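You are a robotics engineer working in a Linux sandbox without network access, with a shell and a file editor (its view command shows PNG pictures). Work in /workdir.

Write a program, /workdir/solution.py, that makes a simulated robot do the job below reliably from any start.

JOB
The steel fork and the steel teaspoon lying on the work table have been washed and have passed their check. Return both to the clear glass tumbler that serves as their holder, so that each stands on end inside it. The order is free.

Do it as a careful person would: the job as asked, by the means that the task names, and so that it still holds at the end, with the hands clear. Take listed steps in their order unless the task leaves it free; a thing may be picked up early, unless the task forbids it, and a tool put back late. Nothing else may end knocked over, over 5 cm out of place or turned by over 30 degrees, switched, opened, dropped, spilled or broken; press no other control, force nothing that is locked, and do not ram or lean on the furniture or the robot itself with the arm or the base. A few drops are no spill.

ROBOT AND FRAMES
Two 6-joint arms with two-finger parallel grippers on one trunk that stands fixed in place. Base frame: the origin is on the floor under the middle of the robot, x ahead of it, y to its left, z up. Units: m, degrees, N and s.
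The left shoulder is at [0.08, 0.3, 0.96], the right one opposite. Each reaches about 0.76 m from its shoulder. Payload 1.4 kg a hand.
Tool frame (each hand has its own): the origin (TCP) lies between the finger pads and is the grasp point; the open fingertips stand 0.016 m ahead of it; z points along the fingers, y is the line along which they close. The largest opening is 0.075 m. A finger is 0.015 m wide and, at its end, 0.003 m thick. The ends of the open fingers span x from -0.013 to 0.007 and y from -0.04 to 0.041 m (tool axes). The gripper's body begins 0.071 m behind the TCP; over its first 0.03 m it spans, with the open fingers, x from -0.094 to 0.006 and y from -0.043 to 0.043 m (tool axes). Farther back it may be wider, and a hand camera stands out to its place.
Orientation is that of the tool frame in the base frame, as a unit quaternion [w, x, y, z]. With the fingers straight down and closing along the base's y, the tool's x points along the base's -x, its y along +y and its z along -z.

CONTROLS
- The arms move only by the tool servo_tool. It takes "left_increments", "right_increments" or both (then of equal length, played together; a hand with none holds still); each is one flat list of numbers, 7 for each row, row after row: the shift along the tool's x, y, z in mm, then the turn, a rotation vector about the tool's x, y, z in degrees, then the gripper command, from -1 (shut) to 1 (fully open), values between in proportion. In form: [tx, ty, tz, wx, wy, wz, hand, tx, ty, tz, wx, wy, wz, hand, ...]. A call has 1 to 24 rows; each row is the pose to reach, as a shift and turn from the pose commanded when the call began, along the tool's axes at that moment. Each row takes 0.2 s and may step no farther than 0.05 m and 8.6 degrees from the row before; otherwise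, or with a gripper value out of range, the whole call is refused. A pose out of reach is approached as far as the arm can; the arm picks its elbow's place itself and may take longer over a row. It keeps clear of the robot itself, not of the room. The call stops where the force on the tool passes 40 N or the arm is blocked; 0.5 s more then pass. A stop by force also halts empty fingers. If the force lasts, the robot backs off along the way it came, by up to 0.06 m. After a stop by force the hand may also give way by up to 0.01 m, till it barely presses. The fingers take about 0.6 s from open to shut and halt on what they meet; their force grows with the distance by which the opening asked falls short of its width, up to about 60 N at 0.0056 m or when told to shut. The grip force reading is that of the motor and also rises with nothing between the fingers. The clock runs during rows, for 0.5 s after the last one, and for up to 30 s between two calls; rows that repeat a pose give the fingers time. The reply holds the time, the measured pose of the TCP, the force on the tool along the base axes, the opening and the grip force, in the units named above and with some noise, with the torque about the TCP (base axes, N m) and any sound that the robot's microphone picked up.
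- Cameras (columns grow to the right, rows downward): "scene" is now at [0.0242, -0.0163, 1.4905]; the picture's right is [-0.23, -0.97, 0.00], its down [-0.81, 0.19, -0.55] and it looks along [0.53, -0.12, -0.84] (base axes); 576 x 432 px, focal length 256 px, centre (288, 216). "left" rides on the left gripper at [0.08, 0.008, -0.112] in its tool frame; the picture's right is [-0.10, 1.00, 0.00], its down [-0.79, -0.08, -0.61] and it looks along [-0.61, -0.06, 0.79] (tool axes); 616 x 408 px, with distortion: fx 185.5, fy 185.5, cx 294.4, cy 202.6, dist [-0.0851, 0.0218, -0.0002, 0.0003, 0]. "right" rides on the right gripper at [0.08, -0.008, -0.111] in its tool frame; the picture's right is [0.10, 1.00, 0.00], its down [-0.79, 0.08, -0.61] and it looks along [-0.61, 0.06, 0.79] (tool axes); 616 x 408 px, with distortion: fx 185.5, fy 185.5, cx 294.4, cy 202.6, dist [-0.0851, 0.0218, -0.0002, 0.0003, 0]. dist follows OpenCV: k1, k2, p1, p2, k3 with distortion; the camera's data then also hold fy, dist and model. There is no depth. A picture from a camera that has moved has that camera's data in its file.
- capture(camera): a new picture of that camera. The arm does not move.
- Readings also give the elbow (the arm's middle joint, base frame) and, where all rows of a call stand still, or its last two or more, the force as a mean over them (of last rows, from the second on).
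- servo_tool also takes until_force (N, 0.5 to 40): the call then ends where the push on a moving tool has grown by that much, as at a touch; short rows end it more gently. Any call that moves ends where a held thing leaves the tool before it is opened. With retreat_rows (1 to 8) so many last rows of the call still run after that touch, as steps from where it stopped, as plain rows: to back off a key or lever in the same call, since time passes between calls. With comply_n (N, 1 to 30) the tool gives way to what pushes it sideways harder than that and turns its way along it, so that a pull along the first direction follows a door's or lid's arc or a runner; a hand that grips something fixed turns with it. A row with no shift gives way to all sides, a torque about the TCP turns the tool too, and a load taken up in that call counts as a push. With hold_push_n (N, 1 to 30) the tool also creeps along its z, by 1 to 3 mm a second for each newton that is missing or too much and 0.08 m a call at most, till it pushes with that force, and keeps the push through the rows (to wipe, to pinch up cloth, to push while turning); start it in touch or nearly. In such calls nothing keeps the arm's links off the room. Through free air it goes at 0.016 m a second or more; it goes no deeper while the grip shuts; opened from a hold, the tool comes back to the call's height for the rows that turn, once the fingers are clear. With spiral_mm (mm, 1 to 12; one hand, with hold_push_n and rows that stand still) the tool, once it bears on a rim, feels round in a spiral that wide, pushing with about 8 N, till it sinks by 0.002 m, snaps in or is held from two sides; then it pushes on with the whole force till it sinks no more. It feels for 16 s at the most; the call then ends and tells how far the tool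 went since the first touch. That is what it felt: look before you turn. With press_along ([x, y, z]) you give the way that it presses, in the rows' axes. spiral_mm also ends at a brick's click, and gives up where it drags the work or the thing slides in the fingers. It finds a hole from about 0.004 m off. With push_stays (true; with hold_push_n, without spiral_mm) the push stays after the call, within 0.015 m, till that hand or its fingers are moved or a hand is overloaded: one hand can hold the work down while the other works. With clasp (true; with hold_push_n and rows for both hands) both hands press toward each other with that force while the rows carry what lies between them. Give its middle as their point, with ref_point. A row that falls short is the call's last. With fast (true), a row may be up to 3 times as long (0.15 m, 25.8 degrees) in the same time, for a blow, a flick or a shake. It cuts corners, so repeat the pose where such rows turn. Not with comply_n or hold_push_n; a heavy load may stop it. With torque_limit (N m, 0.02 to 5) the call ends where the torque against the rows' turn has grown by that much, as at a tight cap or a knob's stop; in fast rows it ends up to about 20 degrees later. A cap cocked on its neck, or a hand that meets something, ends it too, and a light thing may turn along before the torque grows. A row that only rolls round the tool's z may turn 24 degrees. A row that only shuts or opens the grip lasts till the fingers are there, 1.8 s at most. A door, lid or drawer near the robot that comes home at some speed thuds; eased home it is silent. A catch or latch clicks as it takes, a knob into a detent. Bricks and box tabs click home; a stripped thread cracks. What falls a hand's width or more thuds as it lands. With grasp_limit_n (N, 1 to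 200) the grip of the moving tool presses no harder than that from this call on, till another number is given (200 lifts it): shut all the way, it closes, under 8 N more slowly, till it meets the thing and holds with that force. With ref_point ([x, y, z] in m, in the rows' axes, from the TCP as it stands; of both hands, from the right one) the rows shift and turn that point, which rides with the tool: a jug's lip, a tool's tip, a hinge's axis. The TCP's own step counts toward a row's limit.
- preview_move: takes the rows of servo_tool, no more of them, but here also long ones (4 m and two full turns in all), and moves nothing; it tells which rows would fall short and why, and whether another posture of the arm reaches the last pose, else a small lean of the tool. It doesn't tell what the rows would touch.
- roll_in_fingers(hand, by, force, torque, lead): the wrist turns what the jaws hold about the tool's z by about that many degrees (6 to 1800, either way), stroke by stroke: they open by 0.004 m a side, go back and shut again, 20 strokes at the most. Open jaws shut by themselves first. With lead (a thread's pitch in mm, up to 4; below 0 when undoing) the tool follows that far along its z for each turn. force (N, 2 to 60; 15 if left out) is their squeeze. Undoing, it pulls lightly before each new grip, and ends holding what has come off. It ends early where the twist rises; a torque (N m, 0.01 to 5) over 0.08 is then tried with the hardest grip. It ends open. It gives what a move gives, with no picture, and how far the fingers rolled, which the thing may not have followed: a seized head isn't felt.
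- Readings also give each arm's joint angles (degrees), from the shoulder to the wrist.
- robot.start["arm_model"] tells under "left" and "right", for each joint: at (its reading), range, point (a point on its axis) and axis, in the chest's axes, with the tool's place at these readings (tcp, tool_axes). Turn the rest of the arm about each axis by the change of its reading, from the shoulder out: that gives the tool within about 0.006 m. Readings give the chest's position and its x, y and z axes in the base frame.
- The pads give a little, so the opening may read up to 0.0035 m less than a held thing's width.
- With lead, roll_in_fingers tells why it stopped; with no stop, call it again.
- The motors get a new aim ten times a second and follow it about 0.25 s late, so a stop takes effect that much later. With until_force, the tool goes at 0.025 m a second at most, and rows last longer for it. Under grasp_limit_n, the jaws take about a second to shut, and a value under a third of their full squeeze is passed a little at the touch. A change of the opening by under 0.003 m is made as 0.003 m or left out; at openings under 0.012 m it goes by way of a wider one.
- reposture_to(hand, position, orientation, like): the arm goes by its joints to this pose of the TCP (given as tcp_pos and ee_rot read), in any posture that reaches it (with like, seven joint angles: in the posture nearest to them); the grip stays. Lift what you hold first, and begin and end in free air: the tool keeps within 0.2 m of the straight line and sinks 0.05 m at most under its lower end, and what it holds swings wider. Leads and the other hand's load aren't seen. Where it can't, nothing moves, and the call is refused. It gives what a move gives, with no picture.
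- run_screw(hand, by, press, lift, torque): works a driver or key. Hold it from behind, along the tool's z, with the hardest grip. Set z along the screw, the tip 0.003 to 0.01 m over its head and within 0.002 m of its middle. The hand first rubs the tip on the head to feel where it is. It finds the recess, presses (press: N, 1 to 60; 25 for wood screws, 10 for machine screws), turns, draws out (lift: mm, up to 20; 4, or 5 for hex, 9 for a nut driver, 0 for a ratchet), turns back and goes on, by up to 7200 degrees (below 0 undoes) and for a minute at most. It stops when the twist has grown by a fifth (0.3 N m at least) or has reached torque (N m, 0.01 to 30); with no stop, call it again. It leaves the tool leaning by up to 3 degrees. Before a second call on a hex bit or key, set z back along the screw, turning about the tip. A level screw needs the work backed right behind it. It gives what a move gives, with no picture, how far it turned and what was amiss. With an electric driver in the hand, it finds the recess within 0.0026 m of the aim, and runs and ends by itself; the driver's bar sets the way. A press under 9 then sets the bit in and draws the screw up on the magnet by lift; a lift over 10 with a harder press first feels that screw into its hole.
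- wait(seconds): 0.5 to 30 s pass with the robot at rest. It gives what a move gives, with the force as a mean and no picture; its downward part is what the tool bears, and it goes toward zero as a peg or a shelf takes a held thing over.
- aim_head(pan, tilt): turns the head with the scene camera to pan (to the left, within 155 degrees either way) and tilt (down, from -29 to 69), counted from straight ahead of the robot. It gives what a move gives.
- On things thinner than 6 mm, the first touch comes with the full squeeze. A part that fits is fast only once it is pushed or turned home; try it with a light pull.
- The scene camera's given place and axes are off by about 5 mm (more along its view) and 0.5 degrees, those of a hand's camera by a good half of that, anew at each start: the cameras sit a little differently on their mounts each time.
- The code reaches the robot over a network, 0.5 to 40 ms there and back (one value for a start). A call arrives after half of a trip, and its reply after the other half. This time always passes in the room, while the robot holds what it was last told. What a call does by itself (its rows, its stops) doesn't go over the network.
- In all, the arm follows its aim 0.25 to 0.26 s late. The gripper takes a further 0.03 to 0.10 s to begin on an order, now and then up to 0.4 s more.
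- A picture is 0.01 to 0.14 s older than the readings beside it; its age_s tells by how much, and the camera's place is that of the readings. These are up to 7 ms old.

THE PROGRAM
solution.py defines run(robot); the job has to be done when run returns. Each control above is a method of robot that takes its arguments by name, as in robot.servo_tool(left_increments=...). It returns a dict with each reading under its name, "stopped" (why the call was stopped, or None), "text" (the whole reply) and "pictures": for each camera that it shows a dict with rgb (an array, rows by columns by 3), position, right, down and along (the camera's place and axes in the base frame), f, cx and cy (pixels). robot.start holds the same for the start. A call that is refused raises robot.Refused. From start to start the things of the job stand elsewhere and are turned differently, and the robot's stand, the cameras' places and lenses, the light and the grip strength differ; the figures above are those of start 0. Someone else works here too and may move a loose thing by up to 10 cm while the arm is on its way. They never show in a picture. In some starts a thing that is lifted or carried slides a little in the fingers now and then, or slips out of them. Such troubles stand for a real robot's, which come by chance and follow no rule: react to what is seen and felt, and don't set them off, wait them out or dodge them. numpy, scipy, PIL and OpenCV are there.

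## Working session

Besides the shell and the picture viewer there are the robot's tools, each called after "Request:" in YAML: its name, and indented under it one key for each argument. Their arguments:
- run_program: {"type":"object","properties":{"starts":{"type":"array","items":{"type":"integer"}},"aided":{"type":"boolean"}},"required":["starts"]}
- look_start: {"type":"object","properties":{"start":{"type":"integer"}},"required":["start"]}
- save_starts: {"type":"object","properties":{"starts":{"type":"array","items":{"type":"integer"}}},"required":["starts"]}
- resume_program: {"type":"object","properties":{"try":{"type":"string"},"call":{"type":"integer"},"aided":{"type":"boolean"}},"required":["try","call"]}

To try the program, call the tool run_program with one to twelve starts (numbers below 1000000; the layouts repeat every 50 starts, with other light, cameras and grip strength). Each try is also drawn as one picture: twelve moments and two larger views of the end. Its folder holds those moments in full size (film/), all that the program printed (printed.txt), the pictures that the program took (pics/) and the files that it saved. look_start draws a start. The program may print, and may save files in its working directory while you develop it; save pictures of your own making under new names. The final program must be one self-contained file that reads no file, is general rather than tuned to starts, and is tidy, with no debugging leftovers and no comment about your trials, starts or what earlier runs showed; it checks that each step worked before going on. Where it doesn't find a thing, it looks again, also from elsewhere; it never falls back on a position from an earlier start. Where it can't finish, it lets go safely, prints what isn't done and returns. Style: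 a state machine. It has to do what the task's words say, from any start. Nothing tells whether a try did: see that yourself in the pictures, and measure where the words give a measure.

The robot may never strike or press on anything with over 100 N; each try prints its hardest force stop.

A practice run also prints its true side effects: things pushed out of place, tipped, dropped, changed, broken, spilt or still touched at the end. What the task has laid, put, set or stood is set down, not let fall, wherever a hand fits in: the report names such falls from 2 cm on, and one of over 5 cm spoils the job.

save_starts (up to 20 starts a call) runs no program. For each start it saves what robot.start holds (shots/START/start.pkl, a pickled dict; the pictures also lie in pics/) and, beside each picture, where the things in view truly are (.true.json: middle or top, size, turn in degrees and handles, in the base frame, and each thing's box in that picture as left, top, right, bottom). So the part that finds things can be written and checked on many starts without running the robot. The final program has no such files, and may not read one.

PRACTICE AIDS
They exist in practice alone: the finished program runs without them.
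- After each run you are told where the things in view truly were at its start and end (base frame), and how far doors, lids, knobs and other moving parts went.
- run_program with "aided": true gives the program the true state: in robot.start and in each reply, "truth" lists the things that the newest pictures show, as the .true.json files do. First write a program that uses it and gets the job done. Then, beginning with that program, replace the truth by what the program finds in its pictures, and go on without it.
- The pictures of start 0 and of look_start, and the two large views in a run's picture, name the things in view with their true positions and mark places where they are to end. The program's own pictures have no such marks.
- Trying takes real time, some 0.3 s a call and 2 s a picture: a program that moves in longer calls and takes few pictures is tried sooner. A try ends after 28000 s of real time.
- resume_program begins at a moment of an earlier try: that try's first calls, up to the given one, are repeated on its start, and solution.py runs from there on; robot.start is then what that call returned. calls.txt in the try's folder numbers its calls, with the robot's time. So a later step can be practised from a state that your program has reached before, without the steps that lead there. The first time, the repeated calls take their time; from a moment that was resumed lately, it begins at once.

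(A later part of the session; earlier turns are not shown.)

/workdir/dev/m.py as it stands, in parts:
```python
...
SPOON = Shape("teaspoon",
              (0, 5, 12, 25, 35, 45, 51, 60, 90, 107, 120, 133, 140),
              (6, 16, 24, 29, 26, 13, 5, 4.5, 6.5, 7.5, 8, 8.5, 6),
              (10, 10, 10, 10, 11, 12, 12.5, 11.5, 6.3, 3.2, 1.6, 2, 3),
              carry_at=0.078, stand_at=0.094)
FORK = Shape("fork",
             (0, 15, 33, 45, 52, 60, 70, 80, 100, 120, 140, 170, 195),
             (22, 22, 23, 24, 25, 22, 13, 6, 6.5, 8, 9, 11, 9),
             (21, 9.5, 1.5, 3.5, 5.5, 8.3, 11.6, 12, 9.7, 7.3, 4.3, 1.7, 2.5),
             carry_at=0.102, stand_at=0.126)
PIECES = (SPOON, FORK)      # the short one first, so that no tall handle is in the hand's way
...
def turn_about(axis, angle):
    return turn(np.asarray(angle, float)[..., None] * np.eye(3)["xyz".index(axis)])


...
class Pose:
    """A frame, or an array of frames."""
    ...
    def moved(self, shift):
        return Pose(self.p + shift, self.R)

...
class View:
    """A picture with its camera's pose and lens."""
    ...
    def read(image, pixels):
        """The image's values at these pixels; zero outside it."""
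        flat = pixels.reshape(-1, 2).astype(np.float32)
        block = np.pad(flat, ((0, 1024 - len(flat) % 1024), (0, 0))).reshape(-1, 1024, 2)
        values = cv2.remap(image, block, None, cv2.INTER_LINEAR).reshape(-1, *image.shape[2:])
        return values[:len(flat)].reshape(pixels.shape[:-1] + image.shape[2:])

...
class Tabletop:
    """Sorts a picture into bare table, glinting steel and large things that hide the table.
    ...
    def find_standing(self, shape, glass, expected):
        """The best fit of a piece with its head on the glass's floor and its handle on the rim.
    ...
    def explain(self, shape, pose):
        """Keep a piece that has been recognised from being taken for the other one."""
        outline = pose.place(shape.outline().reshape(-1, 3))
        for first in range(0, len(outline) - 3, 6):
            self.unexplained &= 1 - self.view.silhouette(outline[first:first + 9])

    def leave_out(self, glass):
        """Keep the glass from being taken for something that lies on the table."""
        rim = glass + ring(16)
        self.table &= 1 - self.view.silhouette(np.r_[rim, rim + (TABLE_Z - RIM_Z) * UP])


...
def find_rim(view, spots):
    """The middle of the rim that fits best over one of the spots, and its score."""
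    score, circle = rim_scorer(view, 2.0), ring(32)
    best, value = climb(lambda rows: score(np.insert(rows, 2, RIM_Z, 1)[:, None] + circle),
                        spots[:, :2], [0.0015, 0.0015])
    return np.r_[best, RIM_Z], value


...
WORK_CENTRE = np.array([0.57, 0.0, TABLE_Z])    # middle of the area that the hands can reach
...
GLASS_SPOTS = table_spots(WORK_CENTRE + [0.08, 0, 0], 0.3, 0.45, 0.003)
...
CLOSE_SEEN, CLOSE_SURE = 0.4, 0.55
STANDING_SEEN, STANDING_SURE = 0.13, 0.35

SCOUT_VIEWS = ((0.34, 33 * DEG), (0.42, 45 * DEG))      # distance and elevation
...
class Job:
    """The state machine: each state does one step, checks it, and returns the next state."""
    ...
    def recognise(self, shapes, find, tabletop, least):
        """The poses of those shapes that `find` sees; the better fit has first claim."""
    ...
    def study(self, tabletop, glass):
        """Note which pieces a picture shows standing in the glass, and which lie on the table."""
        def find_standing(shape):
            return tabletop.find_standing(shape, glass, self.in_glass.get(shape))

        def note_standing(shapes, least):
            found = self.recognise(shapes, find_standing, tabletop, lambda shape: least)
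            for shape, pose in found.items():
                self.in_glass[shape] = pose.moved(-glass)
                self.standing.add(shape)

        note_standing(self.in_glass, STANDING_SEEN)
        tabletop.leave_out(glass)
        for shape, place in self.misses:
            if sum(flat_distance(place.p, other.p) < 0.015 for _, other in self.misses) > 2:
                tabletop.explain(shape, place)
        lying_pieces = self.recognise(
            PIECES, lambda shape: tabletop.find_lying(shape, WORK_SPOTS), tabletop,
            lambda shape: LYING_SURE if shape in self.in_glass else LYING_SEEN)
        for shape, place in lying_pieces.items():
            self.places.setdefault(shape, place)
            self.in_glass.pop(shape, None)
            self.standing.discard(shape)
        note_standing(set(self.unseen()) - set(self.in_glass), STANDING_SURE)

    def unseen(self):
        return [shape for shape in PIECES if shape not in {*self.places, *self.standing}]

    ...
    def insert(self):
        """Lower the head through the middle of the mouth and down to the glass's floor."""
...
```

View /workdir/dev/v2.png

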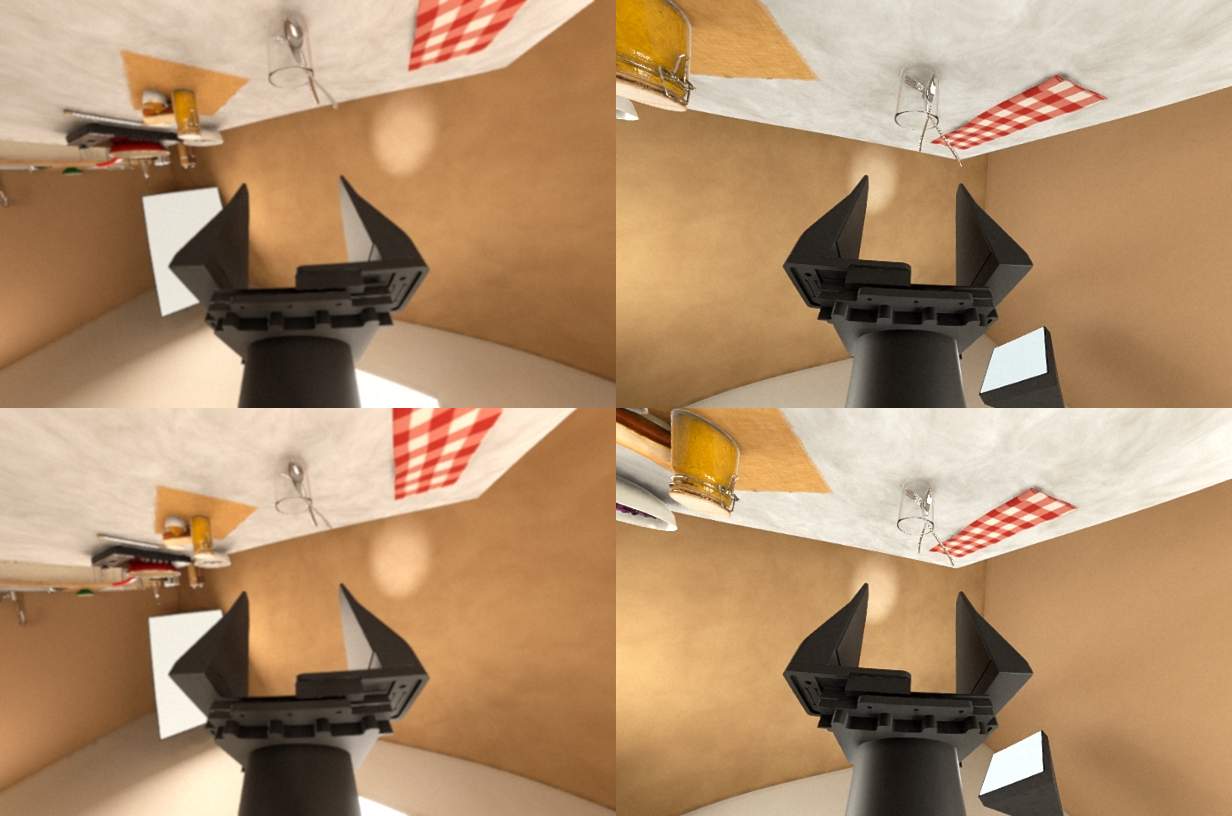

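```bash
cd /workdir && cat > dev/t68.py <<'EOF'
import sys,glob,json,numpy as np
sys.path.insert(0,'dev'); from m import *
from PIL import Image
def load(f):
    c=json.load(open(f[:-4]+'.json')); c['rgb']=np.array(Image.open(f).convert('RGB')); return View(c)
for d in sys.argv[1:]:
    fs=sorted(glob.glob(d+'/pics/*scene.png'))
    out=[]
    for tag,f in (('first',fs[1]),('before',fs[-3]),('end',fs[-1])):
        v=load(f); rim,s=find_rim(v,GLASS_SPOTS)
        T=Tabletop(v,WORK_CENTRE,0.15)
        fits={sh:T.find_standing(sh,rim,None) for sh in PIECES}
        best=max(fits,key=lambda k:fits[k][1]); other=[k for k in PIECES if k is not best][0]
        T.explain(best,fits[best][0]); s2=T.find_standing(other,rim,None)[1]
        out.append(f"{tag}: {best.name[0]} {fits[best][1]:.2f} {other.name[0]} {fits[other][1]:.2f}->{s2:.2f}")
    print(d[5:],' | '.join(out),flush=True)
EOF
python dev/t68.py runs/068* runs/065_start558 runs/065_start586 runs/067_start46[5-8]
```

```text
068_start472 first: t -0.03 f -0.09->-0.03 | before: t 0.56 f 0.45->-0.01 | end: f 0.60 t 0.42->0.43
068_start473 first: t -0.03 f -0.09->-0.12 | before: t 0.56 f 0.46->-0.02 | end: f 0.42 t 0.39->0.32
068_start474 first: t -0.05 f -0.15->-0.02 | before: t 0.57 f 0.51->0.00 | end: f 0.51 t 0.40->0.23
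068_start475 first: t -0.06 f -0.13->-0.07 | before: t 0.62 f 0.47->-0.01 | end: f 0.57 t 0.43->0.27
068_start476 first: f -0.03 t -0.10->0.07 | before: t 0.49 f 0.42->0.08 | end: t 0.24 f 0.23->0.15
068_start477 first: t -0.10 f -0.10->-0.14 | before: t 0.53 f 0.42->-0.00 | end: f 0.41 t 0.31->0.07
068_start478 first: t -0.15 f -0.19->-0.15 | before: t 0.53 f 0.39->-0.03 | end: f 0.27 t 0.25->0.17
068_start479 first: t -0.06 f -0.10->-0.04 | before: t 0.53 f 0.45->0.01 | end: f 0.54 t 0.38->0.13
068_start480 first: t -0.09 f -0.14->-0.01 | before: t 0.57 f 0.45->-0.00 | end: f 0.53 t 0.44->0.30
068_start481 first: t -0.09 f -0.17->-0.01 | before: t 0.62 f 0.53->0.00 | end: f 0.71 t 0.39->-0.00
068_start482 first: t -0.06 f -0.12->-0.00 | before: t 0.60 f 0.50->0.01 | end: f 0.40 t 0.22->0.21
068_start483 first: t 0.01 f -0.09->-0.03 | before: t 0.51 f 0.42->0.02 | end: t 0.43 f 0.34->0.26
065_start558 first: t -0.07 f -0.14->-0.01 | before: t 0.08 f -0.06->-0.07 | end: t 0.18 f 0.14->0.05
065_start586 first: t -0.09 f -0.17->-0.14 | before: t 0.15 f -0.03->-0.03 | end: f 0.37 t 0.28->0.12
067_start465 first: t -0.08 f -0.16->-0.04 | before: t 0.62 f 0.43->-0.00 | end: f 0.49 t 0.37->0.25
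067_start466 first: f -0.05 t -0.05->0.09 | before: t 0.66 f 0.51->0.02 | end: f 0.56 t 0.37->0.24
067_start467 first: t -0.09 f -0.16->-0.02 | before: t 0.55 f 0.43->-0.03 | end: f 0.48 t 0.40->0.00
067_start468 first: t -0.02 f -0.09->-0.02 | before: t 0.48 f 0.41->0.05 | end: f 0.48 t 0.37->0.07
```

```bash
cd /workdir && cp -r src dev/src_066 && python - <<'EOF'
p='src/50_job.py'; s=open(p).read()
old=s[s.index('        def find_standing(shape):\n'):s.index('        tabletop.leave_out(glass)\n')]
new='''        def note_standing(shapes, expected, least):
            found = self.recognise(
                shapes, lambda shape: tabletop.find_standing(shape, glass, expected.get(shape)),
                tabletop, least)
            for shape, pose in found.items():
                self.in_glass[shape] = pose.moved(-glass)
                self.standing.add(shape)

        note_standing(self.in_glass, self.in_glass, lambda shape: STANDING_SEEN)
'''
s=s.replace(old,new)
old='''        note_standing(set(self.unseen()) - set(self.in_glass), STANDING_SURE)
'''
new='''        note_standing(self.unseen(), {},
                      lambda shape: STANDING_ASTRAY if shape in self.in_glass else STANDING_SURE)
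'''
assert old in s; s=s.replace(old,new)
old='STANDING_SEEN, STANDING_SURE = 0.13, 0.35\n'
assert old in s; s=s.replace(old,'STANDING_SEEN, STANDING_ASTRAY, STANDING_SURE = 0.13, 0.2, 0.35\n')
open(p,'w').write(s)
EOF
sh dev/build.sh && awk 'length>100' dev/m.py | wc -l && diff dev/final_066.py dev/m.py; python -m pyflakes dev/m.py 2>&1 | head; cat > dev/t69.py <<'EOF'
import sys,glob,json,numpy as np
sys.path.insert(0,'dev'); from m import *
from PIL import Image
def load(f):
    c=json.load(open(f[:-4]+'.json')); c['rgb']=np.array(Image.open(f).convert('RGB')); return View(c)
def study(f,in_glass,standing):
    j=Job.__new__(Job); j.places={}; j.misses=[]; j.in_glass=dict(in_glass); j.standing=set(standing)
    v=load(f); rim,s=find_rim(v,GLASS_SPOTS); j.study(Tabletop(v,WORK_CENTRE,0.15),rim)
    return sorted(s.name for s in j.standing),sorted(s.name for s in j.places)
away=Pose(np.zeros(3),turn_about('z',math.pi+0.3)@turn_about('y',1.2))
d='runs/068_start483'; fs=sorted(glob.glob(d+'/pics/*scene.png'))
print('end',study(fs[-1],{SPOON:away,FORK:away},[SPOON]))
# false alarms: claim that both were let go while the fork still lies on the table / both do
for d in sorted(glob.glob('runs/068*'))[:8]:
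    fs=sorted(glob.glob(d+'/pics/*scene.png'))
    print(d[5:],study(fs[1],{SPOON:away,FORK:away},[]),study(fs[-3],{SPOON:away,FORK:away},[SPOON]))
EOF
python dev/t69.py
```

```text
0
986c986
< STANDING_SEEN, STANDING_SURE = 0.13, 0.35
---
> STANDING_SEEN, STANDING_ASTRAY, STANDING_SURE = 0.13, 0.2, 0.35
1125,1129c1125,1128
<         def find_standing(shape):
<             return tabletop.find_standing(shape, glass, self.in_glass.get(shape))
< 
<         def note_standing(shapes, least):
<             found = self.recognise(shapes, find_standing, tabletop, lambda shape: least)
---
>         def note_standing(shapes, expected, least):
>             found = self.recognise(
>                 shapes, lambda shape: tabletop.find_standing(shape, glass, expected.get(shape)),
>                 tabletop, least)
1134c1133
<         note_standing(self.in_glass, STANDING_SEEN)
---
>         note_standing(self.in_glass, self.in_glass, lambda shape: STANDING_SEEN)
1146c1145,1146
<         note_standing(set(self.unseen()) - set(self.in_glass), STANDING_SURE)
---
>         note_standing(self.unseen(), {},
>                       lambda shape: STANDING_ASTRAY if shape in self.in_glass else STANDING_SURE)
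python3.13: No module named pyflakes
end (['fork', 'teaspoon'], [])
068_start472 ([], ['fork', 'teaspoon']) (['teaspoon'], ['fork'])
068_start473 ([], ['fork', 'teaspoon']) (['teaspoon'], ['fork'])
068_start474 ([], ['fork', 'teaspoon']) (['teaspoon'], ['fork'])
068_start475 ([], ['fork', 'teaspoon']) (['teaspoon'], ['fork'])
068_start476 ([], ['fork', 'teaspoon']) (['teaspoon'], ['fork'])
068_start477 ([], ['fork', 'teaspoon']) (['teaspoon'], ['fork'])
068_start478 ([], ['fork', 'teaspoon']) (['teaspoon'], ['fork'])
068_start479 ([], ['fork', 'teaspoon']) (['teaspoon'], ['fork'])
```

```bash
cd /workdir && cp dev/m.py solution.py && cp dev/m.py dev/final_070.py
```

```text
(no output)
```

Request:
run_program:
  starts: [484,485,486,487,488,489,490,491,492,493,494,495]

```text
start 484: the program ran to its end; ended at 186 s after 105 calls; force stops 0; side effects: none; picture: runs/070_start484/film.png
truly, at the start (base frame, m): fork middle [0.495, 0.324, 0.911], turned 125.0 degrees; tumbler top [0.684, 0.147, 0.912], turned -38.0 degrees; teaspoon middle [0.427, -0.006, 0.907], turned -74.0 degrees; utensil drawer middle [0.556, -0.45, 0.768], slid to 0.0 (shut 0.0, open 0.34)
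truly, at the end (base frame, m): fork middle [0.709, 0.14, 0.994], turned 168.0 degrees; teaspoon middle [0.711, 0.146, 0.975], turned 145.0 degrees; utensil drawer middle [0.556, -0.45, 0.768], slid to 0.0 (shut 0.0, open 0.34)
truly, parts that move: utensil drawer slides from 0 (shut) to 340 (open) mm: 0 at the start, 0 to 0 on the way, 0 at the end; cutlery drawer slides from 0 (shut) to 340 (open) mm: 0 at the start, 0 to 0 on the way, 0 at the end; wire clamp lever turns from 0 (shut) to 155 (open) degrees: -0 at the start, -0 to -0 on the way, -0 at the end
The teaspoon stands in the glass.
The fork stands in the glass.

start 485: the program ran to its end; ended at 175 s after 97 calls; force stops 0; side effects: none; picture: runs/070_start485/film.png
truly, at the start (base frame, m): fork middle [0.429, 0.15, 0.911], turned -2.0 degrees; tumbler top [0.735, 0.023, 0.912], turned 65.0 degrees; teaspoon middle [0.468, -0.189, 0.907], turned -68.0 degrees; cutlery drawer middle [0.506, 0.127, 0.768], slid to 0.0 (shut 0.0, open 0.34); utensil drawer middle [0.506, -0.45, 0.768], slid to 0.0 (shut 0.0, open 0.34)
truly, at the end (base frame, m): fork middle [0.764, 0.012, 0.99], turned 159.0 degrees; tumbler top [0.735, 0.023, 0.912], turned 65.0 degrees; teaspoon middle [0.764, 0.02, 0.976], turned -134.0 degrees; utensil drawer middle [0.506, -0.45, 0.768], slid to 0.0 (shut 0.0, open 0.34)
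truly, parts that move: cutlery drawer slides from 0 (shut) to 340 (open) mm: 0 at the start, 0 to 0 on the way, 0 at the end; utensil drawer slides from 0 (shut) to 340 (open) mm: 0 at the start, 0 to 0 on the way, 0 at the end; wire clamp bow slides from 0 (shut) to 9 (open) mm: 1.5 at the start, 1.5 to 1.5 on the way, 1.5 at the end; wooden jar lid turns from 0 (shut) to 125 (open) degrees: -0 at the start, -0 to -0 on the way, -0 at the end; wire clamp lever turns from 0 (shut) to 155 (open) degrees: -0 at the start, -0 to -0 on the way, -0 at the end
The teaspoon stands in the glass.
The fork stands in the glass.

start 486: the program ran to its end; ended at 206 s after 99 calls; force stops 0; side effects: none; picture: runs/070_start486/film.png
truly, at the start (base frame, m): fork middle [0.535, 0.141, 0.911], turned 45.0 degrees; tumbler top [0.783, -0.016, 0.912], turned -98.0 degrees; teaspoon middle [0.588, -0.132, 0.907], turned -31.0 degrees; utensil drawer middle [0.606, -0.5, 0.768], slid to 0.0 (shut 0.0, open 0.34); cutlery drawer middle [0.606, 0.077, 0.768], slid to 0.0 (shut 0.0, open 0.34)
truly, at the end (base frame, m): fork middle [0.81, -0.031, 0.99], turned 153.0 degrees; tumbler top [0.783, -0.017, 0.912], turned -99.0 degrees; teaspoon middle [0.812, -0.019, 0.976], turned -137.0 degrees
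truly, parts that move: utensil drawer slides from 0 (shut) to 340 (open) mm: 0 at the start, 0 to 0 on the way, 0 at the end; cutlery drawer slides from 0 (shut) to 340 (open) mm: 0 at the start, 0 to 0 on the way, 0 at the end; wire clamp lever turns from 0 (shut) to 155 (open) degrees: -0 at the start, -0 to -0 on the way, -0 at the end; wooden jar lid turns from 0 (shut) to 125 (open) degrees: -0 at the start, -0 to -0 on the way, -0 at the end
The teaspoon stands in the glass.
The fork stands in the glass.

start 487: the program ran to its end; ended at 134 s after 72 calls; force stops 0; side effects: none; picture: runs/070_start487/film.png
truly, at the start (base frame, m): fork middle [0.472, 0.105, 0.911], turned -147.0 degrees; tumbler top [0.704, 0.077, 0.912], turned -132.0 degrees; teaspoon middle [0.506, -0.157, 0.907], turned -127.0 degrees; cutlery drawer middle [0.556, 0.077, 0.768], slid to 0.0 (shut 0.0, open 0.34); utensil drawer middle [0.556, -0.5, 0.768], slid to 0.0 (shut 0.0, open 0.34); tumbler middle [0.704, 0.077, 0.946], turned -132.0 degrees
truly, at the end (base frame, m): fork middle [0.732, 0.062, 0.991], turned 155.0 degrees; tumbler top [0.704, 0.077, 0.912], turned -132.0 degrees; teaspoon middle [0.731, 0.079, 0.975], turned -122.0 degrees; utensil drawer middle [0.556, -0.5, 0.768], slid to 0.0 (shut 0.0, open 0.34)
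truly, parts that move: cutlery drawer slides from 0 (shut) to 340 (open) mm: 0 at the start, 0 to 0 on the way, 0 at the end; utensil drawer slides from 0 (shut) to 340 (open) mm: 0 at the start, 0 to 0 on the way, 0 at the end; wire clamp lever turns from 0 (shut) to 155 (open) degrees: -0 at the start, -0 to -0 on the way, -0 at the end; wooden jar lid turns from 0 (shut) to 125 (open) degrees: -0 at the start, -0 to -0 on the way, -0 at the end
The teaspoon stands in the glass.
The fork stands in the glass.

start 488: the program ran to its end; ended at 121 s after 72 calls; force stops 0; side effects: none; picture: runs/070_start488/film.png
truly, at the start (base frame, m): fork middle [0.387, 0.127, 0.911], turned -155.0 degrees; tumbler top [0.643, 0.026, 0.912], turned 174.0 degrees; teaspoon middle [0.492, -0.23, 0.907], turned -147.0 degrees; utensil drawer middle [0.506, -0.55, 0.768], slid to 0.0 (shut 0.0, open 0.34); cutlery drawer middle [0.506, 0.027, 0.768], slid to 0.0 (shut 0.0, open 0.34); tumbler middle [0.643, 0.026, 0.946], turned 174.0 degrees
truly, at the end (base frame, m): fork middle [0.672, 0.012, 0.991], turned 158.0 degrees; tumbler top [0.643, 0.026, 0.912], turned 174.0 degrees; teaspoon middle [0.671, 0.028, 0.975], turned -124.0 degrees; utensil drawer middle [0.506, -0.55, 0.768], slid to 0.0 (shut 0.0, open 0.34)
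truly, parts that move: utensil drawer slides from 0 (shut) to 340 (open) mm: 0 at the start, 0 to 0 on the way, 0 at the end; cutlery drawer slides from 0 (shut) to 340 (open) mm: 0 at the start, 0 to 0 on the way, 0 at the end; wire clamp lever turns from 0 (shut) to 155 (open) degrees: -0 at the start, -0 to -0 on the way, -0 at the end; wire clamp bow slides from 0 (shut) to 9 (open) mm: 1.5 at the start, 1.5 to 1.5 on the way, 1.5 at the end; wooden jar lid turns from 0 (shut) to 125 (open) degrees: -0 at the start, -0 to -0 on the way, -0 at the end; wire clamp loop turns from 0 (shut) to 235 (open) degrees: -0.3 at the start, -0.3 to -0.3 on the way, -0.3 at the end
The teaspoon stands in the glass.
The fork stands in the glass.

start 489: the program ran to its end; ended at 173 s after 106 calls; force stops 0; side effects: none; picture: runs/070_start489/film.png
truly, at the start (base frame, m): fork middle [0.392, 0.235, 0.911], turned -4.0 degrees; tumbler top [0.616, 0.095, 0.912], turned -21.0 degrees; teaspoon middle [0.475, -0.201, 0.907], turned 161.0 degrees; cutlery drawer middle [0.506, 0.127, 0.768], slid to 0.0 (shut 0.0, open 0.34); utensil drawer middle [0.506, -0.45, 0.768], slid to 0.0 (shut 0.0, open 0.34); tumbler middle [0.616, 0.095, 0.946], turned -21.0 degrees
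truly, at the end (base frame, m): fork middle [0.645, 0.084, 0.99], turned 159.0 degrees; teaspoon middle [0.645, 0.093, 0.977], turned -124.0 degrees; utensil drawer middle [0.506, -0.45, 0.768], slid to 0.0 (shut 0.0, open 0.34)
truly, parts that move: cutlery drawer slides from 0 (shut) to 340 (open) mm: 0 at the start, 0 to 0 on the way, 0 at the end; utensil drawer slides from 0 (shut) to 340 (open) mm: 0 at the start, 0 to 0 on the way, 0 at the end; wire clamp lever turns from 0 (shut) to 155 (open) degrees: -0 at the start, -0 to -0 on the way, -0 at the end; wire clamp bow slides from 0 (shut) to 9 (open) mm: 1.5 at the start, 1.5 to 1.5 on the way, 1.5 at the end; wooden jar lid turns from 0 (shut) to 125 (open) degrees: -0 at the start, -0 to -0 on the way, -0 at the end
Setback in step 'lay': the left hand was stopped: stopped in row 12 (left hand): the held thing left the tool; the commanded pose is now the measured one
The teaspoon stands in the glass.
The fork stands in the glass.

start 490: the program ran to its end; ended at 232 s after 133 calls; force stops 0; side effects: none; picture: runs/070_start490/film.png
truly, at the start (base frame, m): fork middle [0.441, 0.306, 0.911], turned 3.0 degrees; tumbler top [0.646, 0.183, 0.912], turned -47.0 degrees; teaspoon middle [0.629, 0.044, 0.907], turned -79.0 degrees; utensil drawer middle [0.556, -0.4, 0.768], slid to 0.0 (shut 0.0, open 0.34)
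truly, at the end (base frame, m): fork middle [0.67, 0.173, 0.994], turned 156.0 degrees; teaspoon middle [0.67, 0.169, 0.975], turned -179.0 degrees; utensil drawer middle [0.556, -0.4, 0.768], slid to 0.0 (shut 0.0, open 0.34)
truly, parts that move: utensil drawer slides from 0 (shut) to 340 (open) mm: 0 at the start, 0 to 0 on the way, 0 at the end; cutlery drawer slides from 0 (shut) to 340 (open) mm: 0 at the start, 0 to 0 on the way, 0 at the end; wooden jar lid turns from 0 (shut) to 125 (open) degrees: -0 at the start, -0 to -0 on the way, -0 at the end; wire clamp bow slides from 0 (shut) to 9 (open) mm: 1.5 at the start, 1.5 to 1.5 on the way, 1.5 at the end; wire clamp lever turns from 0 (shut) to 155 (open) degrees: -0 at the start, -0 to -0 on the way, -0 at the end
Setback in step 'approach': the fork is not where it was seen
The teaspoon stands in the glass.
The fork stands in the glass.

start 491: the program ran to its end; ended at 212 s after 116 calls; force stops 0; side effects: none; picture: runs/070_start491/film.png
truly, at the start (base frame, m): fork middle [0.444, 0.152, 0.911], turned 119.0 degrees; tumbler top [0.76, 0.021, 0.912], turned 76.0 degrees; teaspoon middle [0.436, -0.135, 0.907], turned 42.0 degrees; cutlery drawer middle [0.556, 0.077, 0.768], slid to 0.0 (shut 0.0, open 0.34); utensil drawer middle [0.556, -0.5, 0.768], slid to 0.0 (shut 0.0, open 0.34)
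truly, at the end (base frame, m): fork middle [0.778, -0.003, 0.991], turned 129.0 degrees; tumbler top [0.76, 0.021, 0.912], turned 76.0 degrees; teaspoon middle [0.78, 0.0, 0.975], turned -178.0 degrees; utensil drawer middle [0.556, -0.5, 0.768], slid to 0.0 (shut 0.0, open 0.34)
truly, parts that move: cutlery drawer slides from 0 (shut) to 340 (open) mm: 0 at the start, 0 to 0 on the way, 0 at the end; utensil drawer slides from 0 (shut) to 340 (open) mm: 0 at the start, 0 to 0 on the way, 0 at the end; wire clamp lever turns from 0 (shut) to 155 (open) degrees: -0 at the start, -0 to -0 on the way, -0 at the end; wire clamp bow slides from 0 (shut) to 9 (open) mm: 1.5 at the start, 1.5 to 1.5 on the way, 1.5 at the end; wooden jar lid turns from 0 (shut) to 125 (open) degrees: -0 at the start, -0 to -0 on the way, -0 at the end
Setback in step 'pinch': the left hand was stopped: stopped in row 9 (left hand): the held thing left the tool; the commanded pose is now the measured one
The teaspoon stands in the glass.
The fork stands in the glass.

start 492: the program ran to its end; ended at 199 s after 102 calls; force stops 0; side effects: none; picture: runs/070_start492/film.png
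truly, at the start (base frame, m): fork middle [0.443, 0.058, 0.911], turned 118.0 degrees; tumbler top [0.754, -0.004, 0.912], turned -50.0 degrees; teaspoon middle [0.476, -0.101, 0.907], turned -8.0 degrees; utensil drawer middle [0.506, -0.55, 0.768], slid to 0.0 (shut 0.0, open 0.34); cutlery drawer middle [0.506, 0.027, 0.768], slid to 0.0 (shut 0.0, open 0.34)
truly, at the end (base frame, m): fork middle [0.783, -0.016, 0.99], turned 159.0 degrees; tumbler top [0.754, -0.004, 0.912], turned -50.0 degrees; teaspoon middle [0.783, -0.007, 0.976], turned -139.0 degrees; utensil drawer middle [0.506, -0.55, 0.768], slid to 0.0 (shut 0.0, open 0.34)
truly, parts that move: utensil drawer slides from 0 (shut) to 340 (open) mm: 0 at the start, 0 to 0 on the way, 0 at the end; cutlery drawer slides from 0 (shut) to 340 (open) mm: 0 at the start, 0 to 0 on the way, 0 at the end; wire clamp lever turns from 0 (shut) to 155 (open) degrees: -0 at the start, -0 to -0 on the way, -0 at the end; wire clamp bow slides from 0 (shut) to 9 (open) mm: 1.5 at the start, 1.5 to 1.5 on the way, 1.5 at the end; wire clamp loop turns from 0 (shut) to 235 (open) degrees: -0.3 at the start, -0.3 to -0.3 on the way, -0.3 at the end; wooden jar lid turns from 0 (shut) to 125 (open) degrees: -0 at the start, -0 to -0 on the way, -0 at the end
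Setback in step 'approach': the teaspoon is not where it was seen
The teaspoon stands in the glass.
The fork stands in the glass.

start 493: the program ran to its end; ended at 144 s after 75 calls; force stops 0; side effects: none; picture: runs/070_start493/film.png
truly, at the start (base frame, m): fork middle [0.528, 0.266, 0.911], turned 49.0 degrees; tumbler top [0.683, -0.057, 0.912], turned 101.0 degrees; teaspoon middle [0.501, -0.237, 0.907], turned -63.0 degrees; utensil drawer middle [0.556, -0.5, 0.768], slid to 0.0 (shut 0.0, open 0.34); cutlery drawer middle [0.556, 0.077, 0.768], slid to 0.0 (shut 0.0, open 0.34); tumbler middle [0.683, -0.057, 0.946], turned 101.0 degrees
truly, at the end (base frame, m): fork middle [0.706, -0.078, 0.991], turned 143.0 degrees; teaspoon middle [0.711, -0.058, 0.975], turned -126.0 degrees; utensil drawer middle [0.556, -0.5, 0.768], slid to 0.0 (shut 0.0, open 0.34)
truly, parts that move: utensil drawer slides from 0 (shut) to 340 (open) mm: 0 at the start, 0 to 0 on the way, 0 at the end; cutlery drawer slides from 0 (shut) to 340 (open) mm: 0 at the start, 0 to 0 on the way, 0 at the end; wire clamp lever turns from 0 (shut) to 155 (open) degrees: -0 at the start, -0 to -0 on the way, -0 at the end; wooden jar lid turns from 0 (shut) to 125 (open) degrees: -0 at the start, -0 to -0 on the way, -0 at the end
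The teaspoon stands in the glass.
The fork stands in the glass.

start 494: the program ran to its end; ended at 209 s after 110 calls; force stops 0; side effects: none; picture: runs/070_start494/film.png
truly, at the start (base frame, m): fork middle [0.451, 0.158, 0.911], turned 117.0 degrees; tumbler top [0.743, -0.021, 0.912], turned -80.0 degrees; teaspoon middle [0.519, -0.178, 0.907], turned 29.0 degrees; cutlery drawer middle [0.556, -0.023, 0.768], slid to 0.0 (shut 0.0, open 0.34)
truly, at the end (base frame, m): fork middle [0.771, -0.036, 0.99], turned 153.0 degrees; tumbler top [0.743, -0.021, 0.912], turned -80.0 degrees; teaspoon middle [0.772, -0.028, 0.976], turned -145.0 degrees; utensil drawer middle [0.556, -0.6, 0.768], slid to 0.0 (shut 0.0, open 0.34)
truly, parts that move: cutlery drawer slides from 0 (shut) to 340 (open) mm: 0 at the start, 0 to 0 on the way, 0 at the end; utensil drawer slides from 0 (shut) to 340 (open) mm: 0 at the start, 0 to 0 on the way, 0 at the end; wire clamp lever turns from 0 (shut) to 155 (open) degrees: -0 at the start, -0 to -0 on the way, -0 at the end; wooden jar lid turns from 0 (shut) to 125 (open) degrees: -0 at the start, -0 to -0 on the way, -0 at the end; wire clamp loop turns from 0 (shut) to 235 (open) degrees: -0.3 at the start, -0.3 to -0.3 on the way, -0.3 at the end; wire clamp bow slides from 0 (shut) to 9 (open) mm: 1.5 at the start, 1.5 to 1.5 on the way, 1.5 at the end
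Setback in step 'approach': the teaspoon is not where it was seen
The teaspoon stands in the glass.
The fork stands in the glass.

start 495: the program ran to its end; ended at 182 s after 98 calls; force stops 0; side effects: none; picture: runs/070_start495/film.png
truly, at the start (base frame, m): fork middle [0.491, 0.109, 0.911], turned 59.0 degrees; tumbler top [0.7, -0.023, 0.912], turned 20.0 degrees; teaspoon middle [0.347, -0.111, 0.907], turned -162.0 degrees; cutlery drawer middle [0.506, 0.127, 0.768], slid to 0.0 (shut 0.0, open 0.34); utensil drawer middle [0.506, -0.45, 0.768], slid to 0.0 (shut 0.0, open 0.34)
truly, at the end (base frame, m): fork middle [0.727, -0.039, 0.99], turned 151.0 degrees; tumbler top [0.7, -0.023, 0.912], turned 20.0 degrees; teaspoon middle [0.728, -0.03, 0.976], turned -147.0 degrees; utensil drawer middle [0.506, -0.45, 0.768], slid to 0.0 (shut 0.0, open 0.34)
truly, parts that move: cutlery drawer slides from 0 (shut) to 340 (open) mm: 0 at the start, 0 to 0 on the way, 0 at the end; utensil drawer slides from 0 (shut) to 340 (open) mm: 0 at the start, 0 to 0 on the way, 0 at the end; wire clamp lever turns from 0 (shut) to 155 (open) degrees: -0 at the start, -0 to -0 on the way, -0 at the end; wire clamp bow slides from 0 (shut) to 9 (open) mm: 1.5 at the start, 1.5 to 1.5 on the way, 1.5 at the end; wire clamp loop turns from 0 (shut) to 235 (open) degrees: -0.3 at the start, -0.3 to -0.3 on the way, -0.3 at the end; wooden jar lid turns from 0 (shut) to 125 (open) degrees: -0 at the start, -0 to -0 on the way, -0 at the end
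The teaspoon stands in the glass.
The fork stands in the glass.
```

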